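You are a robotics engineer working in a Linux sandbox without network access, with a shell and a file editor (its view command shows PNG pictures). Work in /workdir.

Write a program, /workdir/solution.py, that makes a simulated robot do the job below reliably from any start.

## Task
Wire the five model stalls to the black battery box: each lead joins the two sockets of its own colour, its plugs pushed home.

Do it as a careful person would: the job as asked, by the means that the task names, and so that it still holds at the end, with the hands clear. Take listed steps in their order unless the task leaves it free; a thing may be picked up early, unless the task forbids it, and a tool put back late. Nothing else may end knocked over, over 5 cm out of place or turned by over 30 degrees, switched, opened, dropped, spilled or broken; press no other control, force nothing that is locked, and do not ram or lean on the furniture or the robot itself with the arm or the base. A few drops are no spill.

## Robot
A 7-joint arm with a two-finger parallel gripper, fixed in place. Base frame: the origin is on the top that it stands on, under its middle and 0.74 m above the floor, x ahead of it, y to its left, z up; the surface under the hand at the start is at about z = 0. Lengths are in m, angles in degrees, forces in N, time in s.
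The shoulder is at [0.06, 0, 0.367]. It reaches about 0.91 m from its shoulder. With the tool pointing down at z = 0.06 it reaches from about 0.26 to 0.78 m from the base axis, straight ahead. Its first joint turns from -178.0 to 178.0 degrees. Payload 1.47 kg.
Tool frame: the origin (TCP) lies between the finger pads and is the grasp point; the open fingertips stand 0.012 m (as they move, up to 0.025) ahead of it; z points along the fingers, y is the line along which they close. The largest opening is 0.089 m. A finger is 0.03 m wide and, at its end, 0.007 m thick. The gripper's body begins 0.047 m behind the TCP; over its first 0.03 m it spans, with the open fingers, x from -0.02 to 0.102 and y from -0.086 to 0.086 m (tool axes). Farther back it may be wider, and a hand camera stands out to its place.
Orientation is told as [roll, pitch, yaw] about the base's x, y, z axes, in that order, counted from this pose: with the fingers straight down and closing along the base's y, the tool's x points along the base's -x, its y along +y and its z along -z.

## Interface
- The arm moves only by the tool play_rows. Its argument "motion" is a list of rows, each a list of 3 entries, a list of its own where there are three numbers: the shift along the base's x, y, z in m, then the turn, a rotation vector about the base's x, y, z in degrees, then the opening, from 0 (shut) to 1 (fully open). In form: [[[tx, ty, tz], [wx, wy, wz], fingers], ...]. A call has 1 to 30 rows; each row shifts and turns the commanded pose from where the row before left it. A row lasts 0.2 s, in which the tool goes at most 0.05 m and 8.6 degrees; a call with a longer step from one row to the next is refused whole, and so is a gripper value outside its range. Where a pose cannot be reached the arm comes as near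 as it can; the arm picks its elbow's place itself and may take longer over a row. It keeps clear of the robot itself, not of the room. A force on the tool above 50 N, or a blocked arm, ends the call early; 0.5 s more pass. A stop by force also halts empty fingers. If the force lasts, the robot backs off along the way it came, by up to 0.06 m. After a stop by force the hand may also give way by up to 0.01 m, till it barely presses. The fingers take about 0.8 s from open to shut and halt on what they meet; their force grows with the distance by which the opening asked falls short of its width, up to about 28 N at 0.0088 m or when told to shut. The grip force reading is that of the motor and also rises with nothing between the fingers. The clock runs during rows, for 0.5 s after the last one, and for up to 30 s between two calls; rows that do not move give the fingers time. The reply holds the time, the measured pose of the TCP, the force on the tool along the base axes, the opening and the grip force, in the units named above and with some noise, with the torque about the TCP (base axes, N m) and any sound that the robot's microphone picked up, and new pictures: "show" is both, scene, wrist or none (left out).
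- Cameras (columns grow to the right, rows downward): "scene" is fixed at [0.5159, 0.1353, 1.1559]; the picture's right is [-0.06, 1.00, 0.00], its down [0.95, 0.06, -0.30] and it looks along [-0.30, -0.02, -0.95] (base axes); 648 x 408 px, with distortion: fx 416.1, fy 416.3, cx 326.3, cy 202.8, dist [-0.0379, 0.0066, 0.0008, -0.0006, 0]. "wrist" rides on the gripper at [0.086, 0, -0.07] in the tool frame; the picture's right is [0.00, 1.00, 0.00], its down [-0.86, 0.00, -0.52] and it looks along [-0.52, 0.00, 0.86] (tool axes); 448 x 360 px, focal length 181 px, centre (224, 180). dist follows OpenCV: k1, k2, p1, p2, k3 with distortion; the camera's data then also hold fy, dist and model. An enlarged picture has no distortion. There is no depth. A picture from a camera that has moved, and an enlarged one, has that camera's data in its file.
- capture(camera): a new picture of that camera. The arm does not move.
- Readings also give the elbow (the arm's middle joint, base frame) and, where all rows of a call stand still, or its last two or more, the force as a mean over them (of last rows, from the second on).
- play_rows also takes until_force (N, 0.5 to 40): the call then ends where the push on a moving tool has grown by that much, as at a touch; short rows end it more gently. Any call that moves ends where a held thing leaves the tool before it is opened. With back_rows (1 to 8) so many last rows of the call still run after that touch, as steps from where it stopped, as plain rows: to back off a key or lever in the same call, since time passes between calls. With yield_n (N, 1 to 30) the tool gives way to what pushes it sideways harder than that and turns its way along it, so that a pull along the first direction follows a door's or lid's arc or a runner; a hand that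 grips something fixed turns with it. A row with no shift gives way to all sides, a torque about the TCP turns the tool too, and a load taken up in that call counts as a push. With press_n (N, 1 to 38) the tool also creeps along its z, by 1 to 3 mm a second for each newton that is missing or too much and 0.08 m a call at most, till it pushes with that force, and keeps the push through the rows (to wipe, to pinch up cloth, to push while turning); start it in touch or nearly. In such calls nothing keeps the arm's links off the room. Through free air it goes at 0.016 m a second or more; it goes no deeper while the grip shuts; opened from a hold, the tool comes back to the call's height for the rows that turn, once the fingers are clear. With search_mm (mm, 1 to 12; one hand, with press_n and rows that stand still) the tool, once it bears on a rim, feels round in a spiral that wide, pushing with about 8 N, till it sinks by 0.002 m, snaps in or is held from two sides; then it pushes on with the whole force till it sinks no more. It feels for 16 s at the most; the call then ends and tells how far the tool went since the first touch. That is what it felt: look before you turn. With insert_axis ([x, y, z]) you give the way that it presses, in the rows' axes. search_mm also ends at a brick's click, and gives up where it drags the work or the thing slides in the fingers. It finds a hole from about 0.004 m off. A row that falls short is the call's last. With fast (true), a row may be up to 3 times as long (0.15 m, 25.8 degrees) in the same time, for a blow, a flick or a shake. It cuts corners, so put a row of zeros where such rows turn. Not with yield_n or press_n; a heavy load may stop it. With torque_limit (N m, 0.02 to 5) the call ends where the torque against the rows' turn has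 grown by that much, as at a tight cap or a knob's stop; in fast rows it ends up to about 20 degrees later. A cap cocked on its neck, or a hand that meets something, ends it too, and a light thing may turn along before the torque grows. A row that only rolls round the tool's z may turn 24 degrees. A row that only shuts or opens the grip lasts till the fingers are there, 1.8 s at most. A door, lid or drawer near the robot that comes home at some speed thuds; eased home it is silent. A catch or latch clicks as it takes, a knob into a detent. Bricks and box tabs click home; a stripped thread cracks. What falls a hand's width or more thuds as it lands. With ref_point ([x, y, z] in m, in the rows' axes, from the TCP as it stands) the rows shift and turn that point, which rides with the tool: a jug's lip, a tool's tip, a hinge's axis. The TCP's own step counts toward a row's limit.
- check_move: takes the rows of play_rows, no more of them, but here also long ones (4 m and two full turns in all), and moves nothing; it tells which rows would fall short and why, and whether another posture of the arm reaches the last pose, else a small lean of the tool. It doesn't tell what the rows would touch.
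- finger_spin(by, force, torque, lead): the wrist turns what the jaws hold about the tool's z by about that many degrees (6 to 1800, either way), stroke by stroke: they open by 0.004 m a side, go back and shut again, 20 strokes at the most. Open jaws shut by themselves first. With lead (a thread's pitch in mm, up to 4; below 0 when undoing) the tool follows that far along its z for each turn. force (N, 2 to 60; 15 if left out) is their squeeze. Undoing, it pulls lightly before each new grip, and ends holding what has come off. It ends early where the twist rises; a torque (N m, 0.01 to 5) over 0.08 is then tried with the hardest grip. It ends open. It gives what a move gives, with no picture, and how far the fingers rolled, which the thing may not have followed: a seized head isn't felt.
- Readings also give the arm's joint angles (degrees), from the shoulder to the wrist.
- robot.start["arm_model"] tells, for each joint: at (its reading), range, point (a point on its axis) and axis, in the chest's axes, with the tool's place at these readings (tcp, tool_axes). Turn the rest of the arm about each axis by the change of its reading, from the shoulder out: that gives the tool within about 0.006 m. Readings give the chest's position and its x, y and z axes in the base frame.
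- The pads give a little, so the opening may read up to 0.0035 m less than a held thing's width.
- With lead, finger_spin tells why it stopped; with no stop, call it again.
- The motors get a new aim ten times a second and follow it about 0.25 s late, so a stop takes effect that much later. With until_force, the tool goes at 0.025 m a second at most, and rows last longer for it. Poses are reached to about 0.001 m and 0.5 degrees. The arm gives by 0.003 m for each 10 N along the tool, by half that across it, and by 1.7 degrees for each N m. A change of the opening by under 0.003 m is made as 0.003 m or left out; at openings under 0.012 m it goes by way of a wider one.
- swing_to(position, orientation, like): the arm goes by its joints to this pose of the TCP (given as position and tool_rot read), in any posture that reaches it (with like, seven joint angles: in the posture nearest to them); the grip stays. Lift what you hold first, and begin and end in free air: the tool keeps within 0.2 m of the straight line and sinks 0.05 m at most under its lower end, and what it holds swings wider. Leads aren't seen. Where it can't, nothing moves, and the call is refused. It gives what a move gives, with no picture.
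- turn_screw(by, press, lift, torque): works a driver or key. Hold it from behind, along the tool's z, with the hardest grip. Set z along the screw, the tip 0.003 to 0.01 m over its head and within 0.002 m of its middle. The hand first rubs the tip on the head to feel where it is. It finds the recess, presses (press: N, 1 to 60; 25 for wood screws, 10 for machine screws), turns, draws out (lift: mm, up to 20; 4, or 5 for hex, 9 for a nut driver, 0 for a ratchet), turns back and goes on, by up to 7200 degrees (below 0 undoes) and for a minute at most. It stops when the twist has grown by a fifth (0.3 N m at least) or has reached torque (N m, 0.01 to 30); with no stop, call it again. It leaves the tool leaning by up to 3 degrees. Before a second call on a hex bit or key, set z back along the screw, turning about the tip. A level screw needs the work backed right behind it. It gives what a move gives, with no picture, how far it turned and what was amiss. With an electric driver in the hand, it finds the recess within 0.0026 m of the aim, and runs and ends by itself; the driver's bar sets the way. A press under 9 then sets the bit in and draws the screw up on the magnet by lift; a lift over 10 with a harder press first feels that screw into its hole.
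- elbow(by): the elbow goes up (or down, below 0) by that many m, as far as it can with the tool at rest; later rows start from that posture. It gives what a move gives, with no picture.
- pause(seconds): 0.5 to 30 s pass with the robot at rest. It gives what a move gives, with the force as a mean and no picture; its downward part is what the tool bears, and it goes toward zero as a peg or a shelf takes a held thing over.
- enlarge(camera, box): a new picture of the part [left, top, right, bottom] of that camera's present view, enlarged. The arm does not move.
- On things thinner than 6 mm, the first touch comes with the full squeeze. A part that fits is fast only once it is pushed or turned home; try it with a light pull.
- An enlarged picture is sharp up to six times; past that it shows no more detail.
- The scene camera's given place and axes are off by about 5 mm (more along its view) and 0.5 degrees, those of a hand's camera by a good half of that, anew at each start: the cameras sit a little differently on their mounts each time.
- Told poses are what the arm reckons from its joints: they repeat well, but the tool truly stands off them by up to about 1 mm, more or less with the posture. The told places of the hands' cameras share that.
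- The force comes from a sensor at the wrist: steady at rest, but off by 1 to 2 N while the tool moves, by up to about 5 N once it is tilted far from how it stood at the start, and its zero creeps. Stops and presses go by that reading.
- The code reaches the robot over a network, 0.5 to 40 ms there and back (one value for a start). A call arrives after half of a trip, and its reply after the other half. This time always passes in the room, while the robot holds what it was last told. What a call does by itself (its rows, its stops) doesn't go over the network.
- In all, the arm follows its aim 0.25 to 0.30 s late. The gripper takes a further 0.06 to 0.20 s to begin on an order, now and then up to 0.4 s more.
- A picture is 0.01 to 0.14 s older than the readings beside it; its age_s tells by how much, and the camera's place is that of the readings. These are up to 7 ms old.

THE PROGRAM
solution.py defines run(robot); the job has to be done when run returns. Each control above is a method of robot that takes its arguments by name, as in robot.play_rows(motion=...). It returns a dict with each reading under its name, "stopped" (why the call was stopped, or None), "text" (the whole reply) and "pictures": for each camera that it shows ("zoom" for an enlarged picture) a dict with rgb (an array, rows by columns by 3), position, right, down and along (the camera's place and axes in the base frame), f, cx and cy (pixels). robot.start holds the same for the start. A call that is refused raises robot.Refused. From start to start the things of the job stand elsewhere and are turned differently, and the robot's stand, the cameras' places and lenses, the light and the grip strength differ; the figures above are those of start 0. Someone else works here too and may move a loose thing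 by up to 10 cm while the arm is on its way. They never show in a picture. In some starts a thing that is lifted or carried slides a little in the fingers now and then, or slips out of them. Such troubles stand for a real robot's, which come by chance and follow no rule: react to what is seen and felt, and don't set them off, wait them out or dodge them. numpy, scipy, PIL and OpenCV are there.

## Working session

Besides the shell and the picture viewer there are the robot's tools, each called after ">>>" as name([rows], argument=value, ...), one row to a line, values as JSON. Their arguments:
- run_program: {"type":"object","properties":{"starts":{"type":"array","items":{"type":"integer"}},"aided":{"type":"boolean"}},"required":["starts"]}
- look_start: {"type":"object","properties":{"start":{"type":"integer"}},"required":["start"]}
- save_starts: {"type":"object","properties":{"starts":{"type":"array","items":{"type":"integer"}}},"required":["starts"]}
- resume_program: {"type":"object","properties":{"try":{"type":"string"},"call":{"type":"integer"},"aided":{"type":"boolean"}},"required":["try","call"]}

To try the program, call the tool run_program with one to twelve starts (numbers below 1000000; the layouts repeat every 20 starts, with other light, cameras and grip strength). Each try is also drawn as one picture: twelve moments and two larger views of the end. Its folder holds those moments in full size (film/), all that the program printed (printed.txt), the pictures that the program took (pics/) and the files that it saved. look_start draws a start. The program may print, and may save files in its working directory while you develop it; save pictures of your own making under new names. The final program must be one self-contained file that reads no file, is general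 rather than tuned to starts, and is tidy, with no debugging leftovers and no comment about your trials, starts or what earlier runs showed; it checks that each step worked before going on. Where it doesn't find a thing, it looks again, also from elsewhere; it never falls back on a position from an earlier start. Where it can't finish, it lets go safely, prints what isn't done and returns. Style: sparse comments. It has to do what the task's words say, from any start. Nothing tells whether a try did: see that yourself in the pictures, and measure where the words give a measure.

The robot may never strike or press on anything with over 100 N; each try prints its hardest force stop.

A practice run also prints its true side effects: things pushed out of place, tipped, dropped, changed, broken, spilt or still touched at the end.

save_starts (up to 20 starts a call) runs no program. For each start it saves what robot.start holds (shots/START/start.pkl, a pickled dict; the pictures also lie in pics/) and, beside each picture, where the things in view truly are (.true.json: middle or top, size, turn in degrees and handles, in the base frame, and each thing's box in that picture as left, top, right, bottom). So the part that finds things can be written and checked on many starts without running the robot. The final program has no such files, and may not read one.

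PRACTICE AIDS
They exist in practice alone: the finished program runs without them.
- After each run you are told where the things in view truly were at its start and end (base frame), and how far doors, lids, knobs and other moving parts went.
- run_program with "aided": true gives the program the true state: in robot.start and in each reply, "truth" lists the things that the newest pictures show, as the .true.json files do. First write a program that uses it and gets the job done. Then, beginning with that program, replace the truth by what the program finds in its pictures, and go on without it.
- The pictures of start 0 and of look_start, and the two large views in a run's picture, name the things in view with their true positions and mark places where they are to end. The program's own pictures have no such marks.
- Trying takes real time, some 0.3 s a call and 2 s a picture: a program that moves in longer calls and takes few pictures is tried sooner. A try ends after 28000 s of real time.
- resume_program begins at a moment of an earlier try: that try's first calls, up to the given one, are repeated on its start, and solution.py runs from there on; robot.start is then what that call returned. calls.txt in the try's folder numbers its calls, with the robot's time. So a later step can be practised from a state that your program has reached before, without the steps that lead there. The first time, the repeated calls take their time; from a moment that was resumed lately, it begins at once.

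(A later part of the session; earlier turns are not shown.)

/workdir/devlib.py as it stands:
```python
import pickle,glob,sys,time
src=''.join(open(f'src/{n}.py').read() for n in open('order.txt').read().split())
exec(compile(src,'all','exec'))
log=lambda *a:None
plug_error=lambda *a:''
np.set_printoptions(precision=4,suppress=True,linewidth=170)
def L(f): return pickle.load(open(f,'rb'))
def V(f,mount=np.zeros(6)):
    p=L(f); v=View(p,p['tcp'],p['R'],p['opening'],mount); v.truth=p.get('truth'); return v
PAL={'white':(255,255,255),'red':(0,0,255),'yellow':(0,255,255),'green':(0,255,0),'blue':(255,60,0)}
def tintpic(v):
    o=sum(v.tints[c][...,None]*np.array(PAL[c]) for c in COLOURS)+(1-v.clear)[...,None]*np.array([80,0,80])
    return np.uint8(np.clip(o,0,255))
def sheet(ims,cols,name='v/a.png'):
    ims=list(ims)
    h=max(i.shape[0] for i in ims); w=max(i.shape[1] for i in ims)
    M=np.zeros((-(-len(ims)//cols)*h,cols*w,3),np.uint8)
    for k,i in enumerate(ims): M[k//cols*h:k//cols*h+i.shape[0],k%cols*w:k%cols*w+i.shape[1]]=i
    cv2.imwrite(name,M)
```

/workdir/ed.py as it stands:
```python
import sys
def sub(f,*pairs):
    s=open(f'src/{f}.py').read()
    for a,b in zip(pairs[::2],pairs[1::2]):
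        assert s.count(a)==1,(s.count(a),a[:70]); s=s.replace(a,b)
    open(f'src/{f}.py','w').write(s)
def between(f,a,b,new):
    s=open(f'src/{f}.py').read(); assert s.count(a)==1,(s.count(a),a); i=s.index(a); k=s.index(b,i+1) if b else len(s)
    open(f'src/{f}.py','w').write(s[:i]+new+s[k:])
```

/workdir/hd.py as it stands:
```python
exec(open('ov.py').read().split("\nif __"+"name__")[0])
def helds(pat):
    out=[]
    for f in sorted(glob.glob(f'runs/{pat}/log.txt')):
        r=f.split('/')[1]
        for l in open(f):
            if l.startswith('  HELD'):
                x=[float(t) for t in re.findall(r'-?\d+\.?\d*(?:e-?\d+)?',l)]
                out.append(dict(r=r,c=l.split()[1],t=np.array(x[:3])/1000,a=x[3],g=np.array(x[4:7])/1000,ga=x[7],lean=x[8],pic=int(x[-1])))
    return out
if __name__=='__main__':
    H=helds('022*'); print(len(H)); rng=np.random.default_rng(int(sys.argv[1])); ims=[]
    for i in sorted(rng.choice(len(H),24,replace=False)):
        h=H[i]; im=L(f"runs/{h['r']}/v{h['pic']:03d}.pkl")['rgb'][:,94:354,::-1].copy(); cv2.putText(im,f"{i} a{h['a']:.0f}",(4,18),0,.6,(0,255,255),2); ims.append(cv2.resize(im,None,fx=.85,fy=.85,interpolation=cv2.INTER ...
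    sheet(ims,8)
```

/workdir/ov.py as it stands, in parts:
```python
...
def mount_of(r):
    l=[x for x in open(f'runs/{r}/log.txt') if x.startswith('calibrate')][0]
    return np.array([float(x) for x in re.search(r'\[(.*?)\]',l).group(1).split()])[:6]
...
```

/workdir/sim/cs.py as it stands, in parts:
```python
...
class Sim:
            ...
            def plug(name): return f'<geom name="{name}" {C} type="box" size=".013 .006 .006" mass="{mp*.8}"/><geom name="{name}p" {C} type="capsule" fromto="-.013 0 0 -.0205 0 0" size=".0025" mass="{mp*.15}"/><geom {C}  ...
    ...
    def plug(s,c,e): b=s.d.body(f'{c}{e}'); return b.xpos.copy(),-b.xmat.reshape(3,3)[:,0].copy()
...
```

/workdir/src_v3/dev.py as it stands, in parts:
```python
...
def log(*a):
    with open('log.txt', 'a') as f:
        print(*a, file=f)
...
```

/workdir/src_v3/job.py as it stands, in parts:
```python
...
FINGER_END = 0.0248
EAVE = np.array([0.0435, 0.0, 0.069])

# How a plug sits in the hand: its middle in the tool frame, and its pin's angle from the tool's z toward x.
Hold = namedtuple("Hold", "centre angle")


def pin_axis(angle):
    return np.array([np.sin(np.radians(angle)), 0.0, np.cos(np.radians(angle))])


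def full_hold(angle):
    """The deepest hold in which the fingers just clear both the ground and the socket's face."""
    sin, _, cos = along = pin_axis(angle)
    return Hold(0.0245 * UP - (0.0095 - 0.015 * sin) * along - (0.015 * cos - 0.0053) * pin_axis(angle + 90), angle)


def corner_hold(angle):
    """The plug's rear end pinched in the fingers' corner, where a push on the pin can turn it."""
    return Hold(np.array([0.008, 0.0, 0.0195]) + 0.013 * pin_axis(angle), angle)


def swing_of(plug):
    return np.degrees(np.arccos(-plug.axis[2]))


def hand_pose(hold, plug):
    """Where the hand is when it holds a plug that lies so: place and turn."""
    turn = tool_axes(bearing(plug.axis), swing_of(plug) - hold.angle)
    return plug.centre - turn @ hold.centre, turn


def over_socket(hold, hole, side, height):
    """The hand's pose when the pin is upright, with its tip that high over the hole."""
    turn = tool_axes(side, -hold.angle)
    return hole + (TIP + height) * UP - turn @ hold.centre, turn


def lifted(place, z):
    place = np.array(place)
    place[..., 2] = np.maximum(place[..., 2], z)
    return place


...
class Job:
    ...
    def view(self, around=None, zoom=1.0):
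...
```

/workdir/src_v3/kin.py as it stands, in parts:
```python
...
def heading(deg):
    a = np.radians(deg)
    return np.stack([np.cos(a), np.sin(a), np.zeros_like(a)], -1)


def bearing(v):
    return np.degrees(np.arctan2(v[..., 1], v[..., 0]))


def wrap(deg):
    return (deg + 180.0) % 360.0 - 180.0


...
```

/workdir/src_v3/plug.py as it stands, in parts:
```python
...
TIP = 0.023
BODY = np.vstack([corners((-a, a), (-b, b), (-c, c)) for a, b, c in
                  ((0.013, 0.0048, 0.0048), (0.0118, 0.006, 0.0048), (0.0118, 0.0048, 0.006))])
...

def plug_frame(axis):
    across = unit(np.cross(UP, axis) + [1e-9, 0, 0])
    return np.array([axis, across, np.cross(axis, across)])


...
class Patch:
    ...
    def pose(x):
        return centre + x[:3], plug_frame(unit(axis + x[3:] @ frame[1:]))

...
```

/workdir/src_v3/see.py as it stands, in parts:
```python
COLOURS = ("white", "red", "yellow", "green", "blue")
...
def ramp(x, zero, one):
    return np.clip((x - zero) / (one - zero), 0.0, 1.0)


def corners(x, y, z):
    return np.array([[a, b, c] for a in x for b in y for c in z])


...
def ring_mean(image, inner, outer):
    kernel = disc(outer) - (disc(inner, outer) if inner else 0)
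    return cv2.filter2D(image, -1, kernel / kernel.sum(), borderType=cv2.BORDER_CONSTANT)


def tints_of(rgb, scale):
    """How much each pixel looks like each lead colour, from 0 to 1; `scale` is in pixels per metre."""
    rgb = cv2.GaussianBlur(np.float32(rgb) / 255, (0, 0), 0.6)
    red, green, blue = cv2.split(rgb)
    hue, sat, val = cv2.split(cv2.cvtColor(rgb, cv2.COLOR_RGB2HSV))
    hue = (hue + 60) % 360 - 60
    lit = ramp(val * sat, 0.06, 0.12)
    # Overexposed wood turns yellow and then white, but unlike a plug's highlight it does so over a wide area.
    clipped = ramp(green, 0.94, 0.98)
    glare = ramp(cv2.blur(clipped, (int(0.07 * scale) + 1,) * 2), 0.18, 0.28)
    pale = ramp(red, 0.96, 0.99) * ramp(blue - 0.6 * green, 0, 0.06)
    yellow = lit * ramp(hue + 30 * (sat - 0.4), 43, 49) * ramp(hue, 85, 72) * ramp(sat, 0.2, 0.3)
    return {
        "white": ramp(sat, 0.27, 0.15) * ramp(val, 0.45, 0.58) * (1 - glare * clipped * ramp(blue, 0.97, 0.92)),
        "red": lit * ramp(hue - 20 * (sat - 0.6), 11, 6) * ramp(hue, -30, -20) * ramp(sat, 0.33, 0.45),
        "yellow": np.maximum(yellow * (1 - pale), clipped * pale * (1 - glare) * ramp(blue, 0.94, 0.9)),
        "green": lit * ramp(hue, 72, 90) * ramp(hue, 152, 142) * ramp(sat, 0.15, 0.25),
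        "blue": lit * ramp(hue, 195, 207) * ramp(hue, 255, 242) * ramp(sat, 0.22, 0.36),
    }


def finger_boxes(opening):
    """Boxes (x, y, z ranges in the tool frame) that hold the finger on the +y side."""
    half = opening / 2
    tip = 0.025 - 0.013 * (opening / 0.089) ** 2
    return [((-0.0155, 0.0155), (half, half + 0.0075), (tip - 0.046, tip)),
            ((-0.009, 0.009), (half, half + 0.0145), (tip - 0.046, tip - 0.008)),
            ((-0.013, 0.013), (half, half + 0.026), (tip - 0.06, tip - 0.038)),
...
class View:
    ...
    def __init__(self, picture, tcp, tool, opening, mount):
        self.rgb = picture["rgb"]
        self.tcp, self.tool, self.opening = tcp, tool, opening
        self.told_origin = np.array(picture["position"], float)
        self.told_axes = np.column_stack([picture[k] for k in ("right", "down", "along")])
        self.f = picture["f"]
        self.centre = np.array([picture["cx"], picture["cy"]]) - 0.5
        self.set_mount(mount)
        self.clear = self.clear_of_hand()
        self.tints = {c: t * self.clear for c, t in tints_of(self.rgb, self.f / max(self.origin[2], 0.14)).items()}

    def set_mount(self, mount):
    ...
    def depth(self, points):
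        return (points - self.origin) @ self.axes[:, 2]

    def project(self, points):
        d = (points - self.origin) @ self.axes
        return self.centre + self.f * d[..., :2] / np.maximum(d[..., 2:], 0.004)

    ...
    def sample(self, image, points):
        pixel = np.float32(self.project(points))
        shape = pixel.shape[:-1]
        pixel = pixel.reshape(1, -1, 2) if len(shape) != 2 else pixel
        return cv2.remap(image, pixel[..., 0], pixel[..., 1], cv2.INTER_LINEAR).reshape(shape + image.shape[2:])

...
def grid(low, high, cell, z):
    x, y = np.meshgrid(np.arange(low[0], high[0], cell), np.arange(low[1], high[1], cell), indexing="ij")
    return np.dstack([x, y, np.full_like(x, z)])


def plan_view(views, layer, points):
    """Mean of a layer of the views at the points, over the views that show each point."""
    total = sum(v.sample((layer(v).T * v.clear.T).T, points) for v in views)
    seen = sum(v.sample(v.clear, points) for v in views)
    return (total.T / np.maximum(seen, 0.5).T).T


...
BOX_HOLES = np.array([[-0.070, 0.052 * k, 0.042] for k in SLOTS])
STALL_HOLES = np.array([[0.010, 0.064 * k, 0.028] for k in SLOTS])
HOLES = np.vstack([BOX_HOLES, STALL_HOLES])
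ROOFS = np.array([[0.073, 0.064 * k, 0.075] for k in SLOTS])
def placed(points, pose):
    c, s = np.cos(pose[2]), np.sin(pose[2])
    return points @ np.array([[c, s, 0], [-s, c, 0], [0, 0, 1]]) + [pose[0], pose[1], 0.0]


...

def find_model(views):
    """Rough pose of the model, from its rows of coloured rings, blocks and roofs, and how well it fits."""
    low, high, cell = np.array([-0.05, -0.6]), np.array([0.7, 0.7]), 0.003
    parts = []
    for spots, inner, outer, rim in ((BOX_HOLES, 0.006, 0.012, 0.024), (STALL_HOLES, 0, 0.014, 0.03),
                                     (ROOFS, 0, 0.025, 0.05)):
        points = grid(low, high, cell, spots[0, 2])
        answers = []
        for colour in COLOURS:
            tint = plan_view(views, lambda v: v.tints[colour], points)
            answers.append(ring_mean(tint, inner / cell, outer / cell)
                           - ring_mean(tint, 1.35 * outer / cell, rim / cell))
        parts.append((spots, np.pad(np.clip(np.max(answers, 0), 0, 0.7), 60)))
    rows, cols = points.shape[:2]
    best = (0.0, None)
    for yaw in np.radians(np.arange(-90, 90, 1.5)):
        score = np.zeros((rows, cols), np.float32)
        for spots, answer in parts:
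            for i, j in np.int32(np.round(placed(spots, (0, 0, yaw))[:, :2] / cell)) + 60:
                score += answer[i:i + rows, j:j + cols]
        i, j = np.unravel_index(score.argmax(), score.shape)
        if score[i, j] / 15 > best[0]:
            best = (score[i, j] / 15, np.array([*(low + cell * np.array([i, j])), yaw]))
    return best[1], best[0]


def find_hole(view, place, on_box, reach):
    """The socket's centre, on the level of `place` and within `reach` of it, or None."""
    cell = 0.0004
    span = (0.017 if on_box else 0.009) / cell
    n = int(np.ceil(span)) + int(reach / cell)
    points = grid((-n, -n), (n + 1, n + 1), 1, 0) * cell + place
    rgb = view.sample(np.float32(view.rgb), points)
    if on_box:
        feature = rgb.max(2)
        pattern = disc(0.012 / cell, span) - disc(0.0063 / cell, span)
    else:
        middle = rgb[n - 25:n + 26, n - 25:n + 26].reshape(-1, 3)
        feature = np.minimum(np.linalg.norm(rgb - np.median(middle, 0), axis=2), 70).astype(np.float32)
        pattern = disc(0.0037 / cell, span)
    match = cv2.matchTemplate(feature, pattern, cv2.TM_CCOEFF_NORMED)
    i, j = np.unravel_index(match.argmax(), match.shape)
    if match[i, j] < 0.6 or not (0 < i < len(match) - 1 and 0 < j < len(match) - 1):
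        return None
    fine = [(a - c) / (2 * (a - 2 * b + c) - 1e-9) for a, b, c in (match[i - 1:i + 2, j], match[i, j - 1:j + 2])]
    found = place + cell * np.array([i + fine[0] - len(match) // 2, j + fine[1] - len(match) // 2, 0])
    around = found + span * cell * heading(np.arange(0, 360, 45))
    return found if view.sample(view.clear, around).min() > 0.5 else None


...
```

View /workdir/v/a.png

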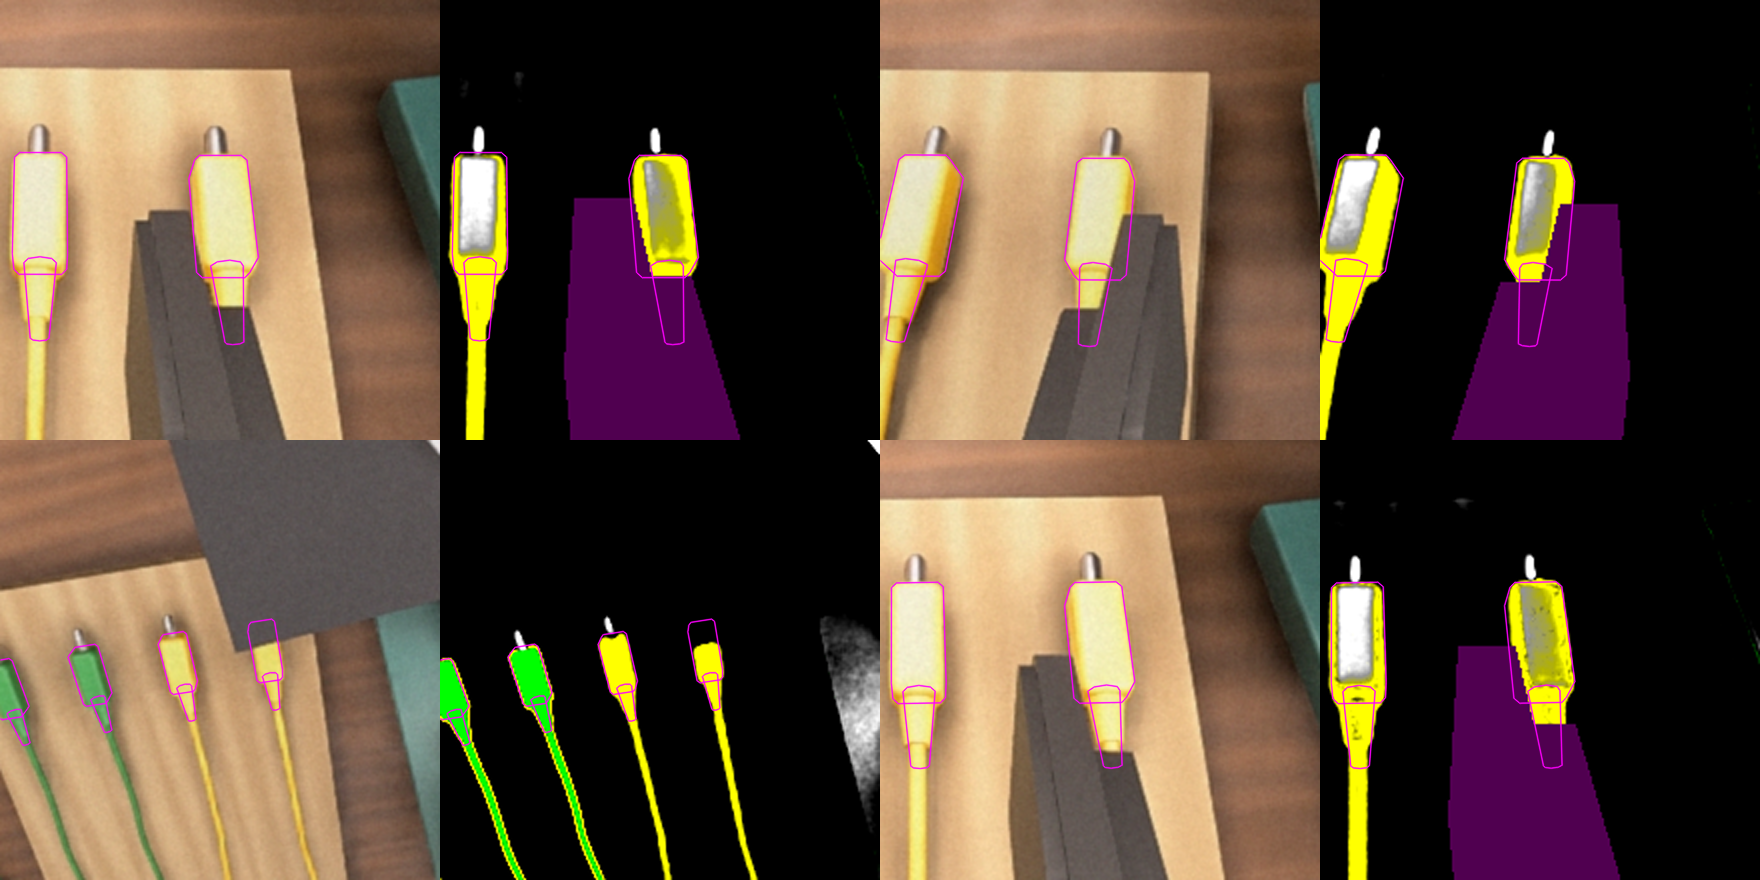

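```bash
cd /workdir && tail -32 runs/022_start7/log.txt | cut -c1-170; python3 - <<'E'
exec(open('devlib.py').read())
fs=sorted(glob.glob('runs/022_start7/v*.pkl'))[-7:]; print(fs)
sheet([L(f)['rgb'][...,::-1] for f in fs],4)
E
```

```text
  # 747 play_ {'until_force': 3.5} 1229.9 [0.2988, 0.0294, 0.1505] [ 34 -13 -27 161 -11  46   2] 0.012 [0.2, -0.7, -0.6]  
  # 748 play_ {'until_force': 3.5} 1230.8 [0.2907, 0.0286, 0.1502] [ 34 -16 -26 164 -16  46  -5] 0.012 [0.2, -0.4, -0.9]  
  # 749 play_ {'until_force': 3.5} 1231.7 [0.2828, 0.0269, 0.1507] [ 36 -20 -28 167 -22  45 -12] 0.012 [0.0, -0.6, -1.3]  
  # 750 play_ {'until_force': 3.5} 1232.6 [0.2761, 0.0252, 0.1505] [ 36 -23 -27 170 -27  45 -19] 0.012 [0.2, -0.5, -0.9]  
  # pic 196
track [5, 7] 2 [ 0.5  0.2 -3.8] merr[ 0.2 -0.7] 0.4 at [0.266, 0.094]
  # pic 197
  HELD blue [12.4 -0.1 32.6] a 12.9 guess [12.5  0.  32.5] 12.9 lean -12.9 world [0.279, 0.029, 0.117] pic 197
  # 753 play_  1234.0 [0.2755, 0.0255, 0.0972] [ 37  -6 -29 170 -27  27 -19] 0.012 [0.4, -0.9, -0.4]  
  # pic 198
  HELD blue [12.5  0.6 32.2] a 13.0 guess [12.4 -0.  32.6] 12.9 lean -13.0 world [0.279, 0.029, 0.064] pic 198
  # 755 play_  1234.7 [0.2765, 0.0257, 0.0892] [ 37  -3 -29 170 -26  25 -19] 0.012 [0.5, -0.6, -0.5]  
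  # 756 play_ {'until_force': 6} 1236.7 [0.2758, 0.0255, 0.0809] [ 38   0 -29 170 -25  22 -19] 0.012 [0.6, -0.2, -2.5]  stopped in row 6: the force on the tool changed by
contact [-0.1 -0.4 -4.3] 
  # 757 play_ {'until_force': 20} 1239.4 [0.2768, 0.0264, 0.0781] [ 38   1 -28 170 -24  20 -20] 0.012 [-0.1, 2.3, 2.4] snap stopped in row 11: the force on the tool chang
push 20 [ 0.9  0.5 -7.1] snap
  # 758 play_ {'until_force': 22} 1241.8 [0.2771, 0.027, 0.0768] [ 37   1 -28 170 -24  20 -20] 0.012 [-0.2, -0.2, 4.0]  stopped in row 10: the force on the tool changed b
push 22 [ 1.2  1.1 -8.4] snap
  # 759 play_ {'until_force': 24} 1244.1 [0.2771, 0.027, 0.0766] [ 37   1 -28 170 -23  20 -21] 0.012 [-0.4, 2.5, 4.1]  stopped in row 9: the force on the tool changed by 
push 24 [ 1.2  1.1 -8.6] snap
  # pic 199
  HELD blue [12.1  0.1 31.7] a 15.4 guess [12.5  0.  32.2] 13.0 lean -12.4 world [0.28, 0.031, 0.044] pic 199
  # 761 play_  1245.9 [0.2771, 0.027, 0.0767] [ 37   1 -28 170 -23  20 -21] 0.02 [0.5, -0.8, -0.4]  
  # 762 play_ {'until_force': 3.5} 1249.2 [0.2849, 0.0368, 0.1436] [ 37 -18 -25 168 -24  42 -20] 0.02 [0.5, -0.7, -0.7]  
  # pic 200
  # 764 play_ {'until_force': 3.5} 1254.0 [0.2853, 0.0374, 0.2489] [ 37 -38 -20 160 -20  69 -21] 0.02 [0.3, -0.6, -0.6]  
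  # 765 swing  1255.2 [0.2995, 0.1021, 0.2696] [ 22 -40   1 161   0  60   8] 0.02 [0.9, -0.9, -0.7]  
  # 766 play_  1256.4 [0.2784, 0.1802, 0.2703] [ 29 -35  10 157   7  58  19] 0.0888 [0.9, -0.4, 0.0]  
  # pic 201
  # 768 play_  1258.1 [0.3199, 0.0249, 0.2704] [ 14 -41  -9 161  -6  60  -4] 0.0888 [0.4, -0.5, -0.7]  
  # pic 202
FINAL white3:-0 white5:OUT red2:-0 red9:3 yellow1:-0 yellow8:OUT green4:-0 green7:OUT blue0:2 blue6:3 cpu 39
['runs/022_start7/v196.pkl', 'runs/022_start7/v197.pkl', 'runs/022_start7/v198.pkl', 'runs/022_start7/v199.pkl', 'runs/022_start7/v200.pkl', 'runs/022_start7/v201.pkl', 'runs/022_start7/v202.pkl']
```

View /workdir/v/a.png

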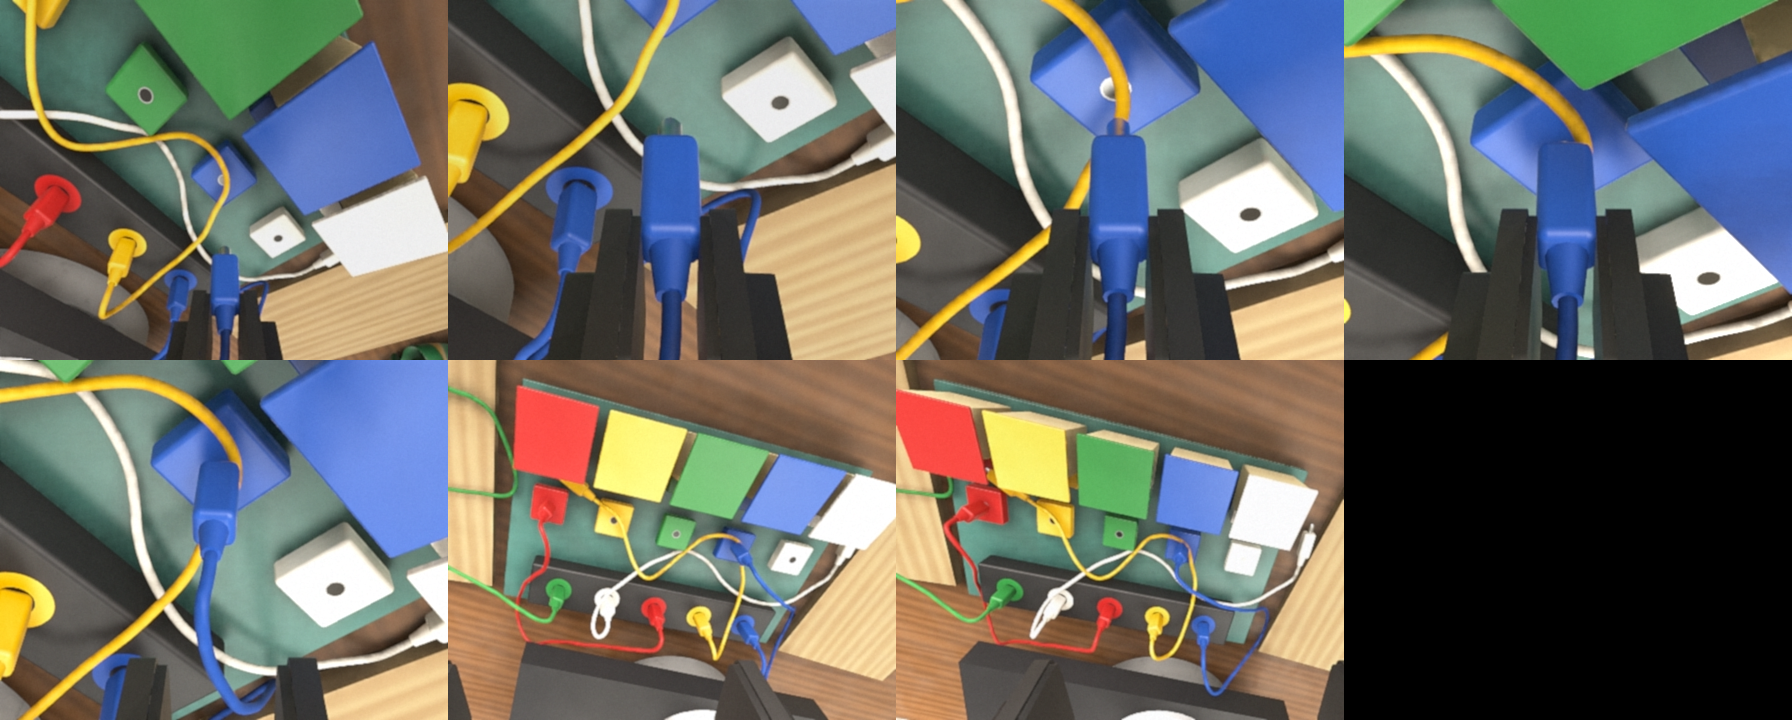

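```bash
cd /workdir
cat > /tmp/e1.py <<'E'
exec(open('ed.py').read())
sub('see','''    return {
        "white": ramp(sat''','''    tints = {
        "white": ramp(sat''','''ramp(sat, 0.22, 0.36),
    }
''','''ramp(sat, 0.22, 0.36),
    }
    # A face that shines is pale, but keeps a rim of its colour.
    shine, face = ramp(val, 0.7, 0.8) * ramp(sat, 0.36, 0.3), np.ones((int(0.0055 * scale) * 2 + 1,) * 2)
    for colour in COLOURS[1:]:
        enclosed = shine * cv2.morphologyEx(tints[colour], cv2.MORPH_CLOSE, face)
        tints[colour] = np.maximum(tints[colour], enclosed)
        tints["white"] *= 1 - enclosed
    return tints
''')
between('see','def find_model(views):','def find_hole','''def find_model(views, sockets=None, last=None):
    """Rough pose of the model, from its coloured rings, blocks and roofs, and how well it fits.

    Once the sockets' colours are known, the last pose stands unless another fits clearly better.
    """
    low, high, cell, border = np.array([-0.05, -0.6]), np.array([0.7, 0.7]), 0.003, 60
    yaws = np.radians(np.arange(-60, 60, 1.5))
    if last is not None:
        low, high, yaws = last[:2] - 0.3, last[:2] + 0.3, last[2] + yaws
    parts = []
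    for spots, first, inner, outer, rim in ((BOX_HOLES, 0, 0.006, 0.012, 0.024), (STALL_HOLES, 5, 0, 0.014, 0.03),
                                            (ROOFS, 5, 0, 0.025, 0.05)):
        points = grid(low, high, cell, spots[0, 2])
        answers = []
        for colour in COLOURS:
            tint = plan_view(views, lambda v: v.tints[colour], points)
            answer = ring_mean(tint, inner / cell, outer / cell) - ring_mean(tint, 1.35 * outer / cell, rim / cell)
            answers.append(np.pad(np.clip(answer, 0, 0.7), border))
        if sockets:
            parts += [(spots[sockets[c][first > 0] - first], answer) for c, answer in zip(COLOURS, answers)]
        else:
            parts += zip(spots, [np.max(answers, 0)] * 5)
    rows, cols = points.shape[:2]
    scores = np.zeros((len(yaws), rows, cols), np.float32)
    for score, yaw in zip(scores, yaws):
        for spot, answer in parts:
            i, j = np.int32(np.round(placed(spot, (0, 0, yaw))[:2] / cell)) + border
            score += answer[i:i + rows, j:j + cols] / len(parts)
    k, i, j = np.unravel_index(scores.argmax(), scores.shape)
    if last is not None:
        stays = scores[len(yaws) // 2, rows // 2 - 1:rows // 2 + 2, cols // 2 - 1:cols // 2 + 2].max()
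        log('find_model', round(float(stays), 3), round(float(scores.max()), 3), (points[i, j, :2] - last[:2]).round(3), round(np.degrees(yaws[k] - last[2]), 1))  # DEV
        if scores.max() < max(1.15 * stays, 0.2):
            return last, stays
    return np.array([*points[i, j, :2], yaws[k]]), scores.max()


''')
between('plug','BODY = np.vstack','def plug_frame','''BODY = np.vstack([corners((-a - 0.0012, a), (-b, b), (-c, c)) for a, b, c in
                  ((0.013, 0.0046, 0.0046), (0.0116, 0.006, 0.0046), (0.0116, 0.0046, 0.006))])
RELIEF = np.array([[x, r * np.cos(a), r * np.sin(a)] for x, r in ((-0.014, 0.0043), (-0.0247, 0.0027), (-0.029, 0.0017))
                   for a in np.radians(np.arange(0, 360, 45))])


''')
E
python3 /tmp/e1.py; cat > t19.py <<'E'
exec(open('ov.py').read().split("\nif __"+"name__")[0])
S={'white': (3, 5), 'red': (2, 9), 'yellow': (1, 8), 'green': (4, 7), 'blue': (0, 6)}
out=[]; log=lambda *a:out.append(a)
rng=np.random.default_rng(0)
for r in sorted(glob.glob('runs/022*')):
    Ls=open(r+'/log.txt').read().splitlines(); mt=mount_of(r[5:])
    for i,l in enumerate(Ls[:-1]):
        if l.startswith('  # pic') and Ls[i+1].startswith(('track','LOST')):
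            v=V(f"{r}/v{int(l.split()[-1]):03d}.pkl",mt); m=[t for t in v.truth if t['name'].startswith('model')]
            if not m: continue
            m=m[0]; pose=np.array([*m['centre'][:2],np.radians(m['yaw']+90)]); t0=time.time()
            p,s=find_model([v],S,pose); a=out[-1]
            p2,s2=find_model([v],S,pose+[.011,-.006,.02]); e=np.linalg.norm(placed(HOLES,p2)-placed(HOLES,pose),axis=1).max()
            res=(r[-2:],l.split()[-1],round(v.f),a[1],a[2],p is pose,round(e*1000))
            if p is not pose or e>.006: print(res,a[3:],out[-1][1:3])
            rng=np.append(rng if isinstance(rng,np.ndarray) else [],e)
print(len(rng),np.percentile(rng,[50,90]),time.time()-t0)
E
python3 t19.py; python3 ov.py 022_start12 12 13 17 18
```

```text
('t0', '40', 289, 0.383, 0.393, True, 7) (array([ 0.003, -0.003]), np.float64(-3.0)) (0.286, 0.398)
('t0', '75', 289, 0.327, 0.329, True, 7) (array([-0.003,  0.   ]), np.float64(-1.5)) (0.079, 0.329)
('t0', '88', 289, 0.325, 0.338, True, 9) (array([-0.   ,  0.003]), np.float64(1.5)) (0.22, 0.336)
('t0', '110', 289, 0.16, 0.166, True, 15) (array([-0.   ,  0.003]), np.float64(1.5)) (0.065, 0.166)
('t0', '111', 289, 0.198, 0.205, True, 7) (array([-0.,  0.]), np.float64(1.5)) (0.086, 0.206)
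('t0', '134', 289, 0.152, 0.155, True, 15) (array([-0.   , -0.009]), np.float64(-4.5)) (0.042, 0.154)
('t0', '135', 289, 0.181, 0.183, True, 15) (array([-0.   , -0.006]), np.float64(-1.5)) (0.038, 0.189)
('12', '22', 289, 0.276, 0.277, True, 7) (array([-0.003,  0.   ]), np.float64(1.5)) (0.072, 0.276)
('12', '45', 289, 0.252, 0.261, True, 8) (array([-0.006,  0.   ]), np.float64(-1.5)) (0.087, 0.26)
('12', '46', 289, 0.279, 0.28, True, 8) (array([-0.003,  0.   ]), np.float64(-1.5)) (0.101, 0.281)
('12', '69', 289, 0.46, 0.473, True, 7) (array([ 0.   , -0.003]), np.float64(-1.5)) (0.357, 0.467)
('12', '88', 289, 0.264, 0.271, True, 7) (array([-0.003,  0.   ]), np.float64(1.5)) (0.049, 0.269)
('12', '89', 289, 0.335, 0.335, True, 7) (array([-0.003,  0.   ]), np.float64(0.0)) (0.091, 0.335)
('12', '106', 289, 0.456, 0.485, True, 7) (array([0.   , 0.006]), np.float64(1.5)) (0.315, 0.482)
('12', '130', 289, 0.168, 0.17, True, 15) (array([-0.003,  0.   ]), np.float64(1.5)) (0.045, 0.172)
('12', '131', 289, 0.207, 0.218, True, 7) (array([-0.003,  0.003]), np.float64(1.5)) (0.067, 0.216)
('12', '154', 289, 0.153, 0.154, True, 15) (array([-0.006,  0.   ]), np.float64(1.5)) (0.036, 0.155)
('12', '155', 289, 0.198, 0.198, True, 15) (array([-0.003,  0.   ]), np.float64(0.0)) (0.033, 0.198)
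('12', '168', 289, 0.379, 0.388, True, 10) (array([-0.006,  0.   ]), np.float64(1.5)) (0.2, 0.382)
('t4', '35', 289, 0.49, 0.496, True, 9) (array([ 0.003, -0.006]), np.float64(-1.5)) (0.391, 0.489)
('t4', '36', 289, 0.46, 0.471, True, 9) (array([ 0.003, -0.006]), np.float64(-1.5)) (0.381, 0.473)
('t4', '51', 289, 0.263, 0.268, True, 7) (array([ 0.   , -0.003]), np.float64(-1.5)) (0.113, 0.267)
('t4', '92', 289, 0.435, 0.443, True, 8) (array([0.003, 0.003]), np.float64(3.0)) (0.367, 0.451)
('t4', '103', 289, 0.156, 0.164, True, 15) (array([0.003, 0.003]), np.float64(3.0)) (0.055, 0.163)
('t4', '104', 289, 0.19, 0.2, True, 9) (array([0.   , 0.003]), np.float64(1.5)) (0.09, 0.203)
('t4', '135', 289, 0.148, 0.148, True, 15) (array([-0.003, -0.003]), np.float64(0.0)) (0.048, 0.149)
('t4', '136', 289, 0.193, 0.193, True, 15) (array([-0.003, -0.003]), np.float64(0.0)) (0.047, 0.19)
('t7', '30', 289, 0.391, 0.393, True, 7) (array([ 0.003, -0.003]), np.float64(-3.0)) (0.288, 0.393)
('t7', '92', 289, 0.479, 0.481, True, 6) (array([-0.   , -0.003]), np.float64(-1.5)) (0.384, 0.484)
('t7', '96', 289, 0.412, 0.427, True, 8) (array([-0.   ,  0.006]), np.float64(1.5)) (0.302, 0.429)
('t7', '97', 289, 0.363, 0.363, True, 6) (array([-0.   , -0.003]), np.float64(-1.5)) (0.187, 0.36)
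('t7', '116', 181, 0.248, 0.248, True, 7) (array([-0.,  0.]), np.float64(1.5)) (0.1, 0.251)
('t7', '139', 181, 0.229, 0.23, True, 8) (array([-0.,  0.]), np.float64(1.5)) (0.112, 0.233)
('t7', '143', 289, 0.115, 0.115, True, 15) (array([-0.003,  0.   ]), np.float64(0.0)) (0.051, 0.115)
('t7', '155', 181, 0.292, 0.303, True, 7) (array([-0.003,  0.   ]), np.float64(1.5)) (0.109, 0.302)
('t7', '182', 289, 0.157, 0.157, True, 15) (array([ 0.003, -0.006]), np.float64(-3.0)) (0.051, 0.163)
('t7', '183', 289, 0.192, 0.192, True, 15) (array([-0.003, -0.003]), np.float64(0.0)) (0.049, 0.197)
('t7', '196', 289, 0.391, 0.4, True, 8) (array([-0.003, -0.003]), np.float64(1.5)) (0.232, 0.393)
100 [0.0047 0.015 ] 0.1763441562652588
```

View /workdir/v/a.png

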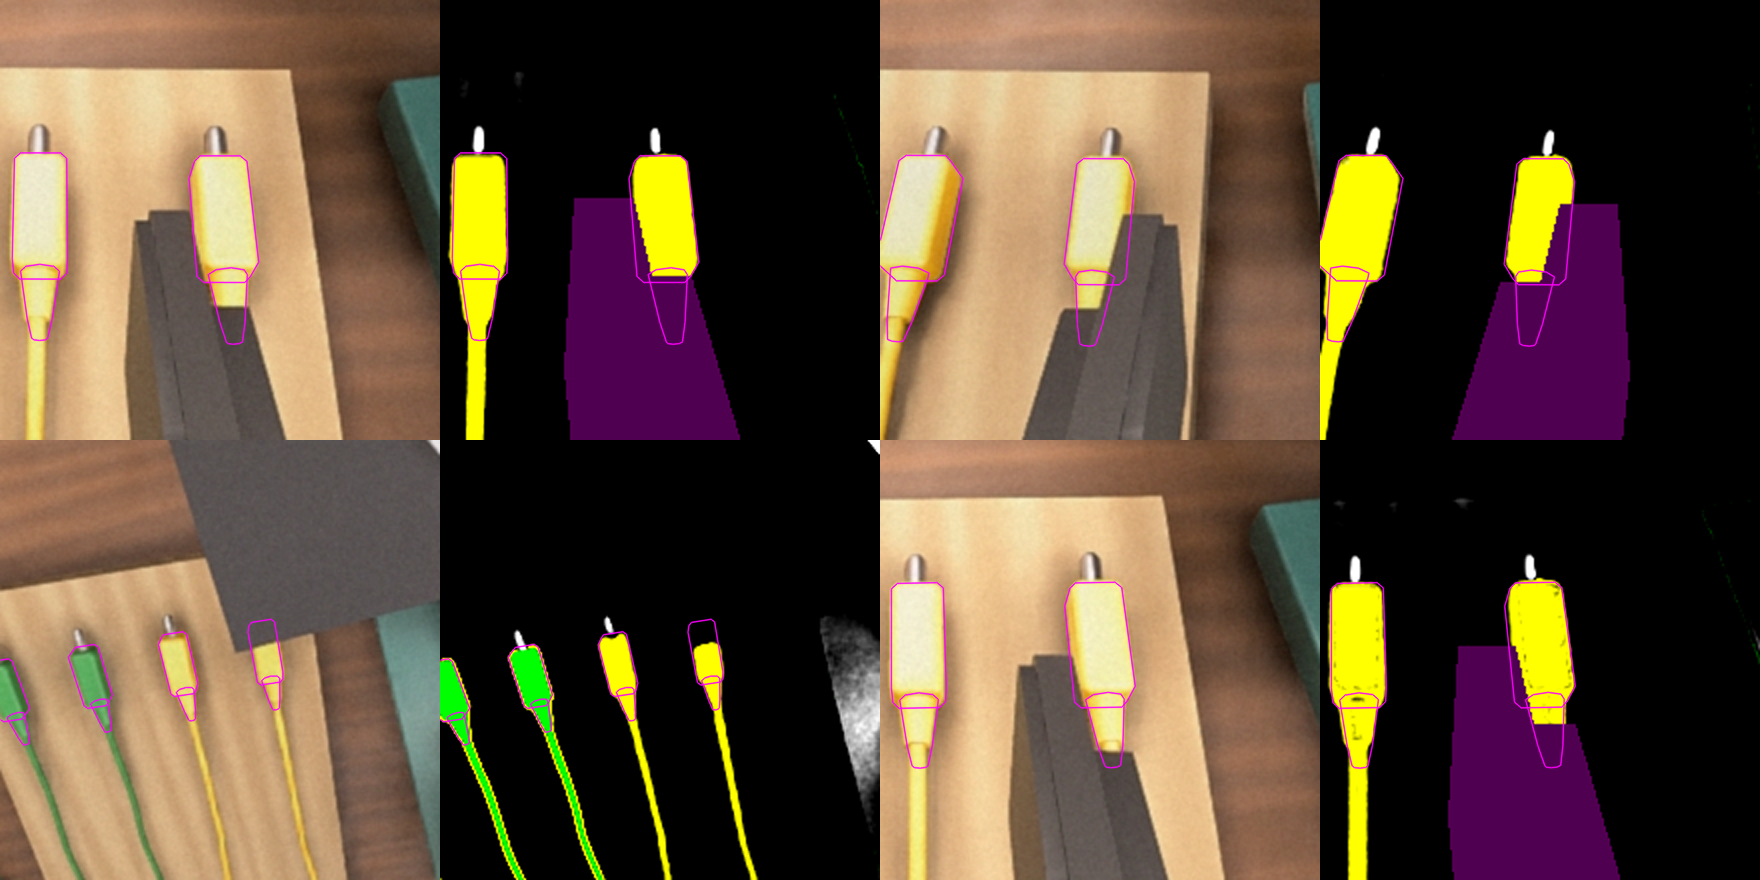

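```bash
cd /workdir && cat > /tmp/e2.py <<'E'
exec(open('ed.py').read())
sub('see','''    """Rough pose of the model, from its coloured rings, blocks and roofs, and how well it fits.

    Once the sockets' colours are known, the last pose stands unless another fits clearly better.
    """''','''    """Rough pose of the model from its coloured rings, blocks and roofs; how well it fits, and the last pose."""''')
between('see','    if last is not None:\n        stays','def find_hole','''    stays = scores[len(yaws) // 2, rows // 2 - 1:rows // 2 + 2, cols // 2 - 1:cols // 2 + 2].max()
    return np.array([*points[i, j, :2], yaws[k]]), scores.max(), stays


''')
s=open('src/plug.py').read()
s+='''

# How a plug sits in the hand: its middle in the tool frame, and its pin's angle from the tool's z toward x.
Hold = namedtuple("Hold", "centre angle")


def pin_axis(angle):
    a = np.radians(angle)
    return np.stack([np.sin(a), np.zeros_like(a), np.cos(a)], -1)


def held_edges(end_on, with_pin):
    """A held plug's edges as the hand camera sees them, `end_on` if its front face shows.

    Rows: along, toward the camera, across, radius there (mm), the edge's normal in the picture (deg), weight.
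    """
    far = 1 if end_on else -1
    rows = [(10.5, -3.5 * far, y, 2.5, 0, 2) for y in (3.0, 3.6, 4.2)] + [(10.5, -3.5 * far, 3.5, 2.5, 45, 2)]
    rows += [(s, 3.5, 3.5, 2.5, 90, 1) for s in (-7, -3, 1, 5, 9)]
    rows += [(-11.7, 3.5 * far, 3.5, 2.5, normal, 1.5) for normal in (135, 180)]
    rows += [(s, 0, 0, r, 90, 1) for s, r in ((-18.9, 3.6), (-21, 3.25), (-23.1, 2.95))]
    rows += [(-24.65, 1.6 * far, 2.2, 0, 135, 2), (-24.65, 0.7 * far, 2.6, 0, 112.5, 2)]
    if not end_on:
        rows += [(s, r * np.cos(a), r * np.sin(a), 0, normal, 0.7) for s, r in ((-14.2, 4.3), (-24.65, 2.7))
                 for a, normal in ((0.15, 0), (0.6, 22.5))]
    if with_pin:
        rows += [(18, 0, 0, 2.5, 90, 0.7), (20, 0, 0, 2.5, 90, 0.7), (21.7, 0, 0, 1.8, 67.5, 1.5),
                 (22.7, -1.1 * far, 0.4, 0, 0, 2)] + [(10.5, 3.5, y, 2.5, 0, 1) for y in (0.6, 1.7) if not end_on]
    rows = np.array(rows) * [0.001, 0.001, 0.001, 0.001, 1, 1]
    return np.vstack([rows, rows * [1, 1, -1, 1, -1, 1]])


def edge_maps(rgb):
    """How clearly each pixel lies on an edge, for eight directions of the edge, one under another."""
    image = cv2.GaussianBlur(np.sqrt(np.float32(rgb) / 255 + 0.03), (0, 0), 0.9)
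    gx, gy = cv2.Sobel(image, -1, 1, 0), cv2.Sobel(image, -1, 0, 1)
    strongest = cv2.dilate(np.sqrt((gx ** 2 + gy ** 2).sum(2)), np.ones((5, 5))) + 0.12
    slopes = [np.linalg.norm(gx * np.sin(a) - gy * np.cos(a), axis=2) for a in np.radians(np.arange(8) * 22.5)]
    return np.float32(np.vstack([(slopes[k] - 0.7 * slopes[k - 4]) / strongest for k in range(8)]))


def edge_scores(view, maps, centres, angles, skews, with_pin):
    scores, height = np.zeros(len(angles)), len(view.rgb)
    for end_on in np.unique(angles > 54):
        edges, some = held_edges(end_on, with_pin), (angles > 54) == end_on
        axes = pin_axis(angles[some]) + np.outer(np.radians(skews[some]), [0, 1, 0])
        frames = np.stack([axes, pin_axis(angles[some] + 90), np.broadcast_to([0, 1, 0], axes.shape)], 1)
        points = view.tcp + (centres[some, None] + edges[:, :3] @ frames) @ view.tool.T
        pixels = view.project(points)
        pixels += view.f * edges[:, 3:4] * heading(edges[:, 4] - 90)[:, :2] / view.depth(points)[..., None]
        rows = np.clip(pixels[..., 1], 0, height - 1) + height * (np.round(edges[:, 4] / 22.5) % 8)
        values = cv2.remap(maps, np.float32(pixels[..., 0]), np.float32(rows), cv2.INTER_LINEAR)
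        scores[some] = values @ edges[:, 5] / edges[:, 5].sum()
    return scores


def fit_hold(view, hold, slide, swing, with_pin=True):
    """The hold that fits the edges in a view, within that much slide and swing about the grip; and its score."""
    maps, lever = edge_maps(view.rgb), np.clip((hold.centre[0] + 0.006) / 1.3, 0, 0.013)
    grip = (hold.centre - lever * pin_axis(hold.angle)) * [1, 0, 1]
    # Along the plug, along the line of sight, across the fingers, swing and skew.
    best, steps = np.array([0, 0, 0, hold.angle, 0]), np.array([0.0004, 0.0015, 0.00025, 1.6, 1.0])
    across, along = (0, 0, 9, 0, 5), (int(slide / 0.0004), int(slide / 0.003), 0, int(swing / 1.6), 0)
    for scale, counts, blur in ((1, across, 3), (1, along, 3), (1, across, 1), (0.33, (4, 3, 1, 4, 1), 1)):
        x = best + scale * steps * np.stack(np.meshgrid(*[np.arange(-n, n + 1) for n in counts]), -1).reshape(-1, 5)
        axes = pin_axis(x[:, 3])
        centres = grip + (x[:, :1] + lever) * axes + x[:, 1:2] * pin_axis(-40.0) + x[:, 2:3] * [0, 1, 0]
        scores = edge_scores(view, cv2.dilate(maps, np.ones((blur, blur))), centres, x[:, 3], x[:, 4], with_pin)
        strays = (x - [0, 0, 0, hold.angle, 0]) / [0.6 * slide, 0.4 * slide, 0.003, swing, 5]
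        k = np.argmax(scores - 0.02 * (strays ** 2).sum(1))
        best = x[k]
    return Hold(centres[k] + [0, TIP * np.radians(best[4]), 0], best[3]), scores[k]


def cord_by(view, hole, hidden):
    """The bearing from a socket toward a cord that lies where the plug's face will be, or None."""
    angles = np.arange(0.0, 360.0, 5.0)
    points = hole + np.array([0.0083, 0.009, 0.0097])[:, None, None] * heading(angles)
    colours = np.sqrt(view.sample(np.float32(view.rgb) / 255, points).mean(0) + 0.03)
    behind = np.abs(wrap(angles - bearing(hole - view.origin))) < 28
    seen = (view.sample(view.clear, points).min(0) > 0.5) & ~hidden(points[1]) & ~behind
    if seen.sum() < 20:
        return None
    colours, angles = colours[seen], angles[seen]
    near = np.median([np.roll(colours, k, 0) for k in range(-8, 9)], 0)
    odd = np.maximum(np.linalg.norm(colours - np.median(colours, 0), axis=1) / 0.25,
                     np.linalg.norm(colours - near, axis=1) / 0.09)
    log('  odd', np.sort(odd)[-3].round(2), seen.sum())  # DEV
    if np.sum(odd > 1) < 3:
        return None
    spokes = np.exp(1j * np.radians(angles[odd > 1]))
    return np.angle(spokes.mean() if abs(spokes.mean()) > 0.3 else 1j * np.sqrt(np.mean(spokes ** 2)), deg=True)
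'''
open('src/plug.py','w').write(s)
between('job','# How a plug sits in the hand','def full_hold','')
sub('job','EAVE = np.array([0.0435, 0.0, 0.069])\n\n','EAVE = np.array([0.043, 0.0, 0.0663])\n\n\n')
E
python3 /tmp/e2.py; cat > t20.py <<'E'
exec(open('hd.py').read().split("\nif __"+"name__")[0])
H=helds('022*'); R=[]
ch=lambda a:Hold(np.array([.0093,0,.02])+.013*pin_axis(a),a)
bad=[6,50,51,52,53,54,55,56,57,87,107,117,118,119,120,140,141,142,143,184,185,186,187,213]
for i,h in enumerate(H):
    if i in bad: continue
    v=V(f"runs/{h['r']}/v{h['pic']:03d}.pkl",mount_of(h['r'])); w=v.tcp+v.tool@h['t']
    inhole=abs(h['a']+h['lean'])<8 and w[2]<(.06 if h['t'][0]<0 or w[0]<.22 else .047)
    if h['t'][0]<-.002: p,sw,kind=Hold(np.array([-.0083,0,.0268]),30.),10,'F'
    else: p,sw,kind=(ch(90.),20,'C') if h['a']>85 else (ch(30.),40,'P')
    if inhole: kind='H'; p=Hold(h['t']+.002*pin_axis(h['a']),h['a']); sw=3
    t0=time.time(); hd,sc=fit_hold(v,p,.005 if inhole else .004,sw,not inhole); ta=min([h['a'],-h['a']-2*h['lean']],key=lambda x:abs(x-hd.angle)); e=(hd.centre-h['t'])*1000
    R.append((i,kind,sc,hd.angle-ta,e@pin_axis(ta),e[1],e@pin_axis(ta+90),(e+23*(pin_axis(hd.angle)-pin_axis(ta)))@pin_axis(ta+90)))
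for kind in 'FCPH':
    A=np.array([r[2:8] for r in R if r[1]==kind]); print(kind,len(A),'score,da,ds,dy,dn,dtip'); print(np.percentile(A,[5,25,50,75,95],axis=0).round(2))
print([(r[0],r[1],round(float(r[2]),2),round(r[3]),round(float(r[4]),1),round(float(r[7]),1)) for r in R if abs(r[3])>5 or abs(r[4])>1.5 or abs(r[7])>2],time.time()-t0)
E
python3 t20.py
```

```text
F 64 score,da,ds,dy,dn,dtip
[[ 0.37 -4.05 -0.74 -0.87 -1.24 -2.51]
 [ 0.41 -1.76 -0.21 -0.43 -0.92 -1.37]
 [ 0.45 -0.75  0.4   0.3  -0.53 -0.79]
 [ 0.48  0.01  0.79  0.66 -0.12 -0.25]
 [ 0.5   3.32  1.03  1.27  0.87  0.61]]
C 39 score,da,ds,dy,dn,dtip
[[ 0.43 -1.9  -0.6  -0.53 -0.19 -0.94]
 [ 0.47 -0.27 -0.13 -0.2   0.38  0.37]
 [ 0.5   0.43  0.16  0.11  0.61  0.72]
 [ 0.55  0.76  0.49  0.63  1.08  1.22]
 [ 0.58  1.6   1.02  1.49  1.52  2.14]]
P 70 score,da,ds,dy,dn,dtip
[[  0.38 -13.47  -1.15  -0.82  -2.92  -7.83]
 [  0.47  -1.21  -0.42  -0.23  -0.55  -0.94]
 [  0.51   0.04   0.03   0.17   0.02   0.11]
 [  0.54   0.64   0.6    0.78   0.85   0.83]
 [  0.59   2.3    1.47   1.66   1.7    2.1 ]]
H 27 score,da,ds,dy,dn,dtip
[[ 0.35 -1.6  -0.75 -0.33 -1.72 -1.78]
 [ 0.37 -0.53  0.31  0.15 -0.69 -0.9 ]
 [ 0.39  0.    0.74  0.71  0.   -0.  ]
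 [ 0.42  0.53  1.41  0.96  0.45  0.43]
 [ 0.48  0.91  2.71  1.25  1.42  1.36]]
[(3, 'H', 0.4, -1, 2.7, 1.2), (11, 'P', 0.45, -3, 1.6, -2.9), (22, 'H', 0.41, -3, 1.2, -3.3), (29, 'P', 0.43, -27, -3.6, -15.4), (30, 'P', 0.38, -27, -2.7, -17.8), (44, 'H', 0.35, 1, 2.0, 0.2), (59, 'C', 0.55, 2, 0.3, 2.3), (66, 'F', 0.41, 5, -0.7, 2.2), (70, 'P', 0.28, -54, -3.4, -27.3), (71, 'P', 0.6, 4, -0.9, 3.3), (72, 'P', 0.55, -6, -0.1, -2.2), (75, 'F', 0.48, -4, -0.2, -2.4), (84, 'P', 0.28, 26, 0.8, 14.2), (86, 'P', 0.46, 2, 2.3, -1.2), (90, 'F', 0.41, 6, -0.4, 1.7), (92, 'C', 0.43, 2, -0.1, 2.1), (98, 'F', 0.5, -5, -0.0, -3.2), (134, 'H', 0.39, -1, 2.1, -1.8), (144, 'F', 0.44, -4, -0.5, -2.5), (145, 'F', 0.41, 8, 0.9, 3.1), (149, 'P', 0.52, -9, 0.0, -4.0), (150, 'P', 0.48, 6, 0.2, 5.1), (155, 'F', 0.48, -4, -0.7, -2.5), (157, 'F', 0.27, -3, -0.8, -2.0), (158, 'H', 0.37, 0, 4.4, 0.0), (162, 'H', 0.37, 1, 2.7, 1.6), (164, 'C', 0.56, 2, 1.2, 2.2), (171, 'C', 0.46, 1, 1.7, 2.0), (172, 'C', 0.33, -4, -0.4, -2.0), (174, 'P', 0.61, 3, 1.0, 2.2), (175, 'F', 0.49, -5, 1.1, -2.5), (195, 'P', 0.52, -6, 1.0, -3.8), (196, 'P', 0.53, -7, 0.5, -3.3), (200, 'P', 0.4, -11, 1.6, -5.5), (201, 'P', 0.48, -5, 0.9, -2.0), (203, 'P', 0.36, -15, 3.5, -9.7), (214, 'F', 0.49, -5, 0.9, -2.7), (217, 'H', 0.42, -1, 1.8, 0.3)] 0.056806325912475586
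```

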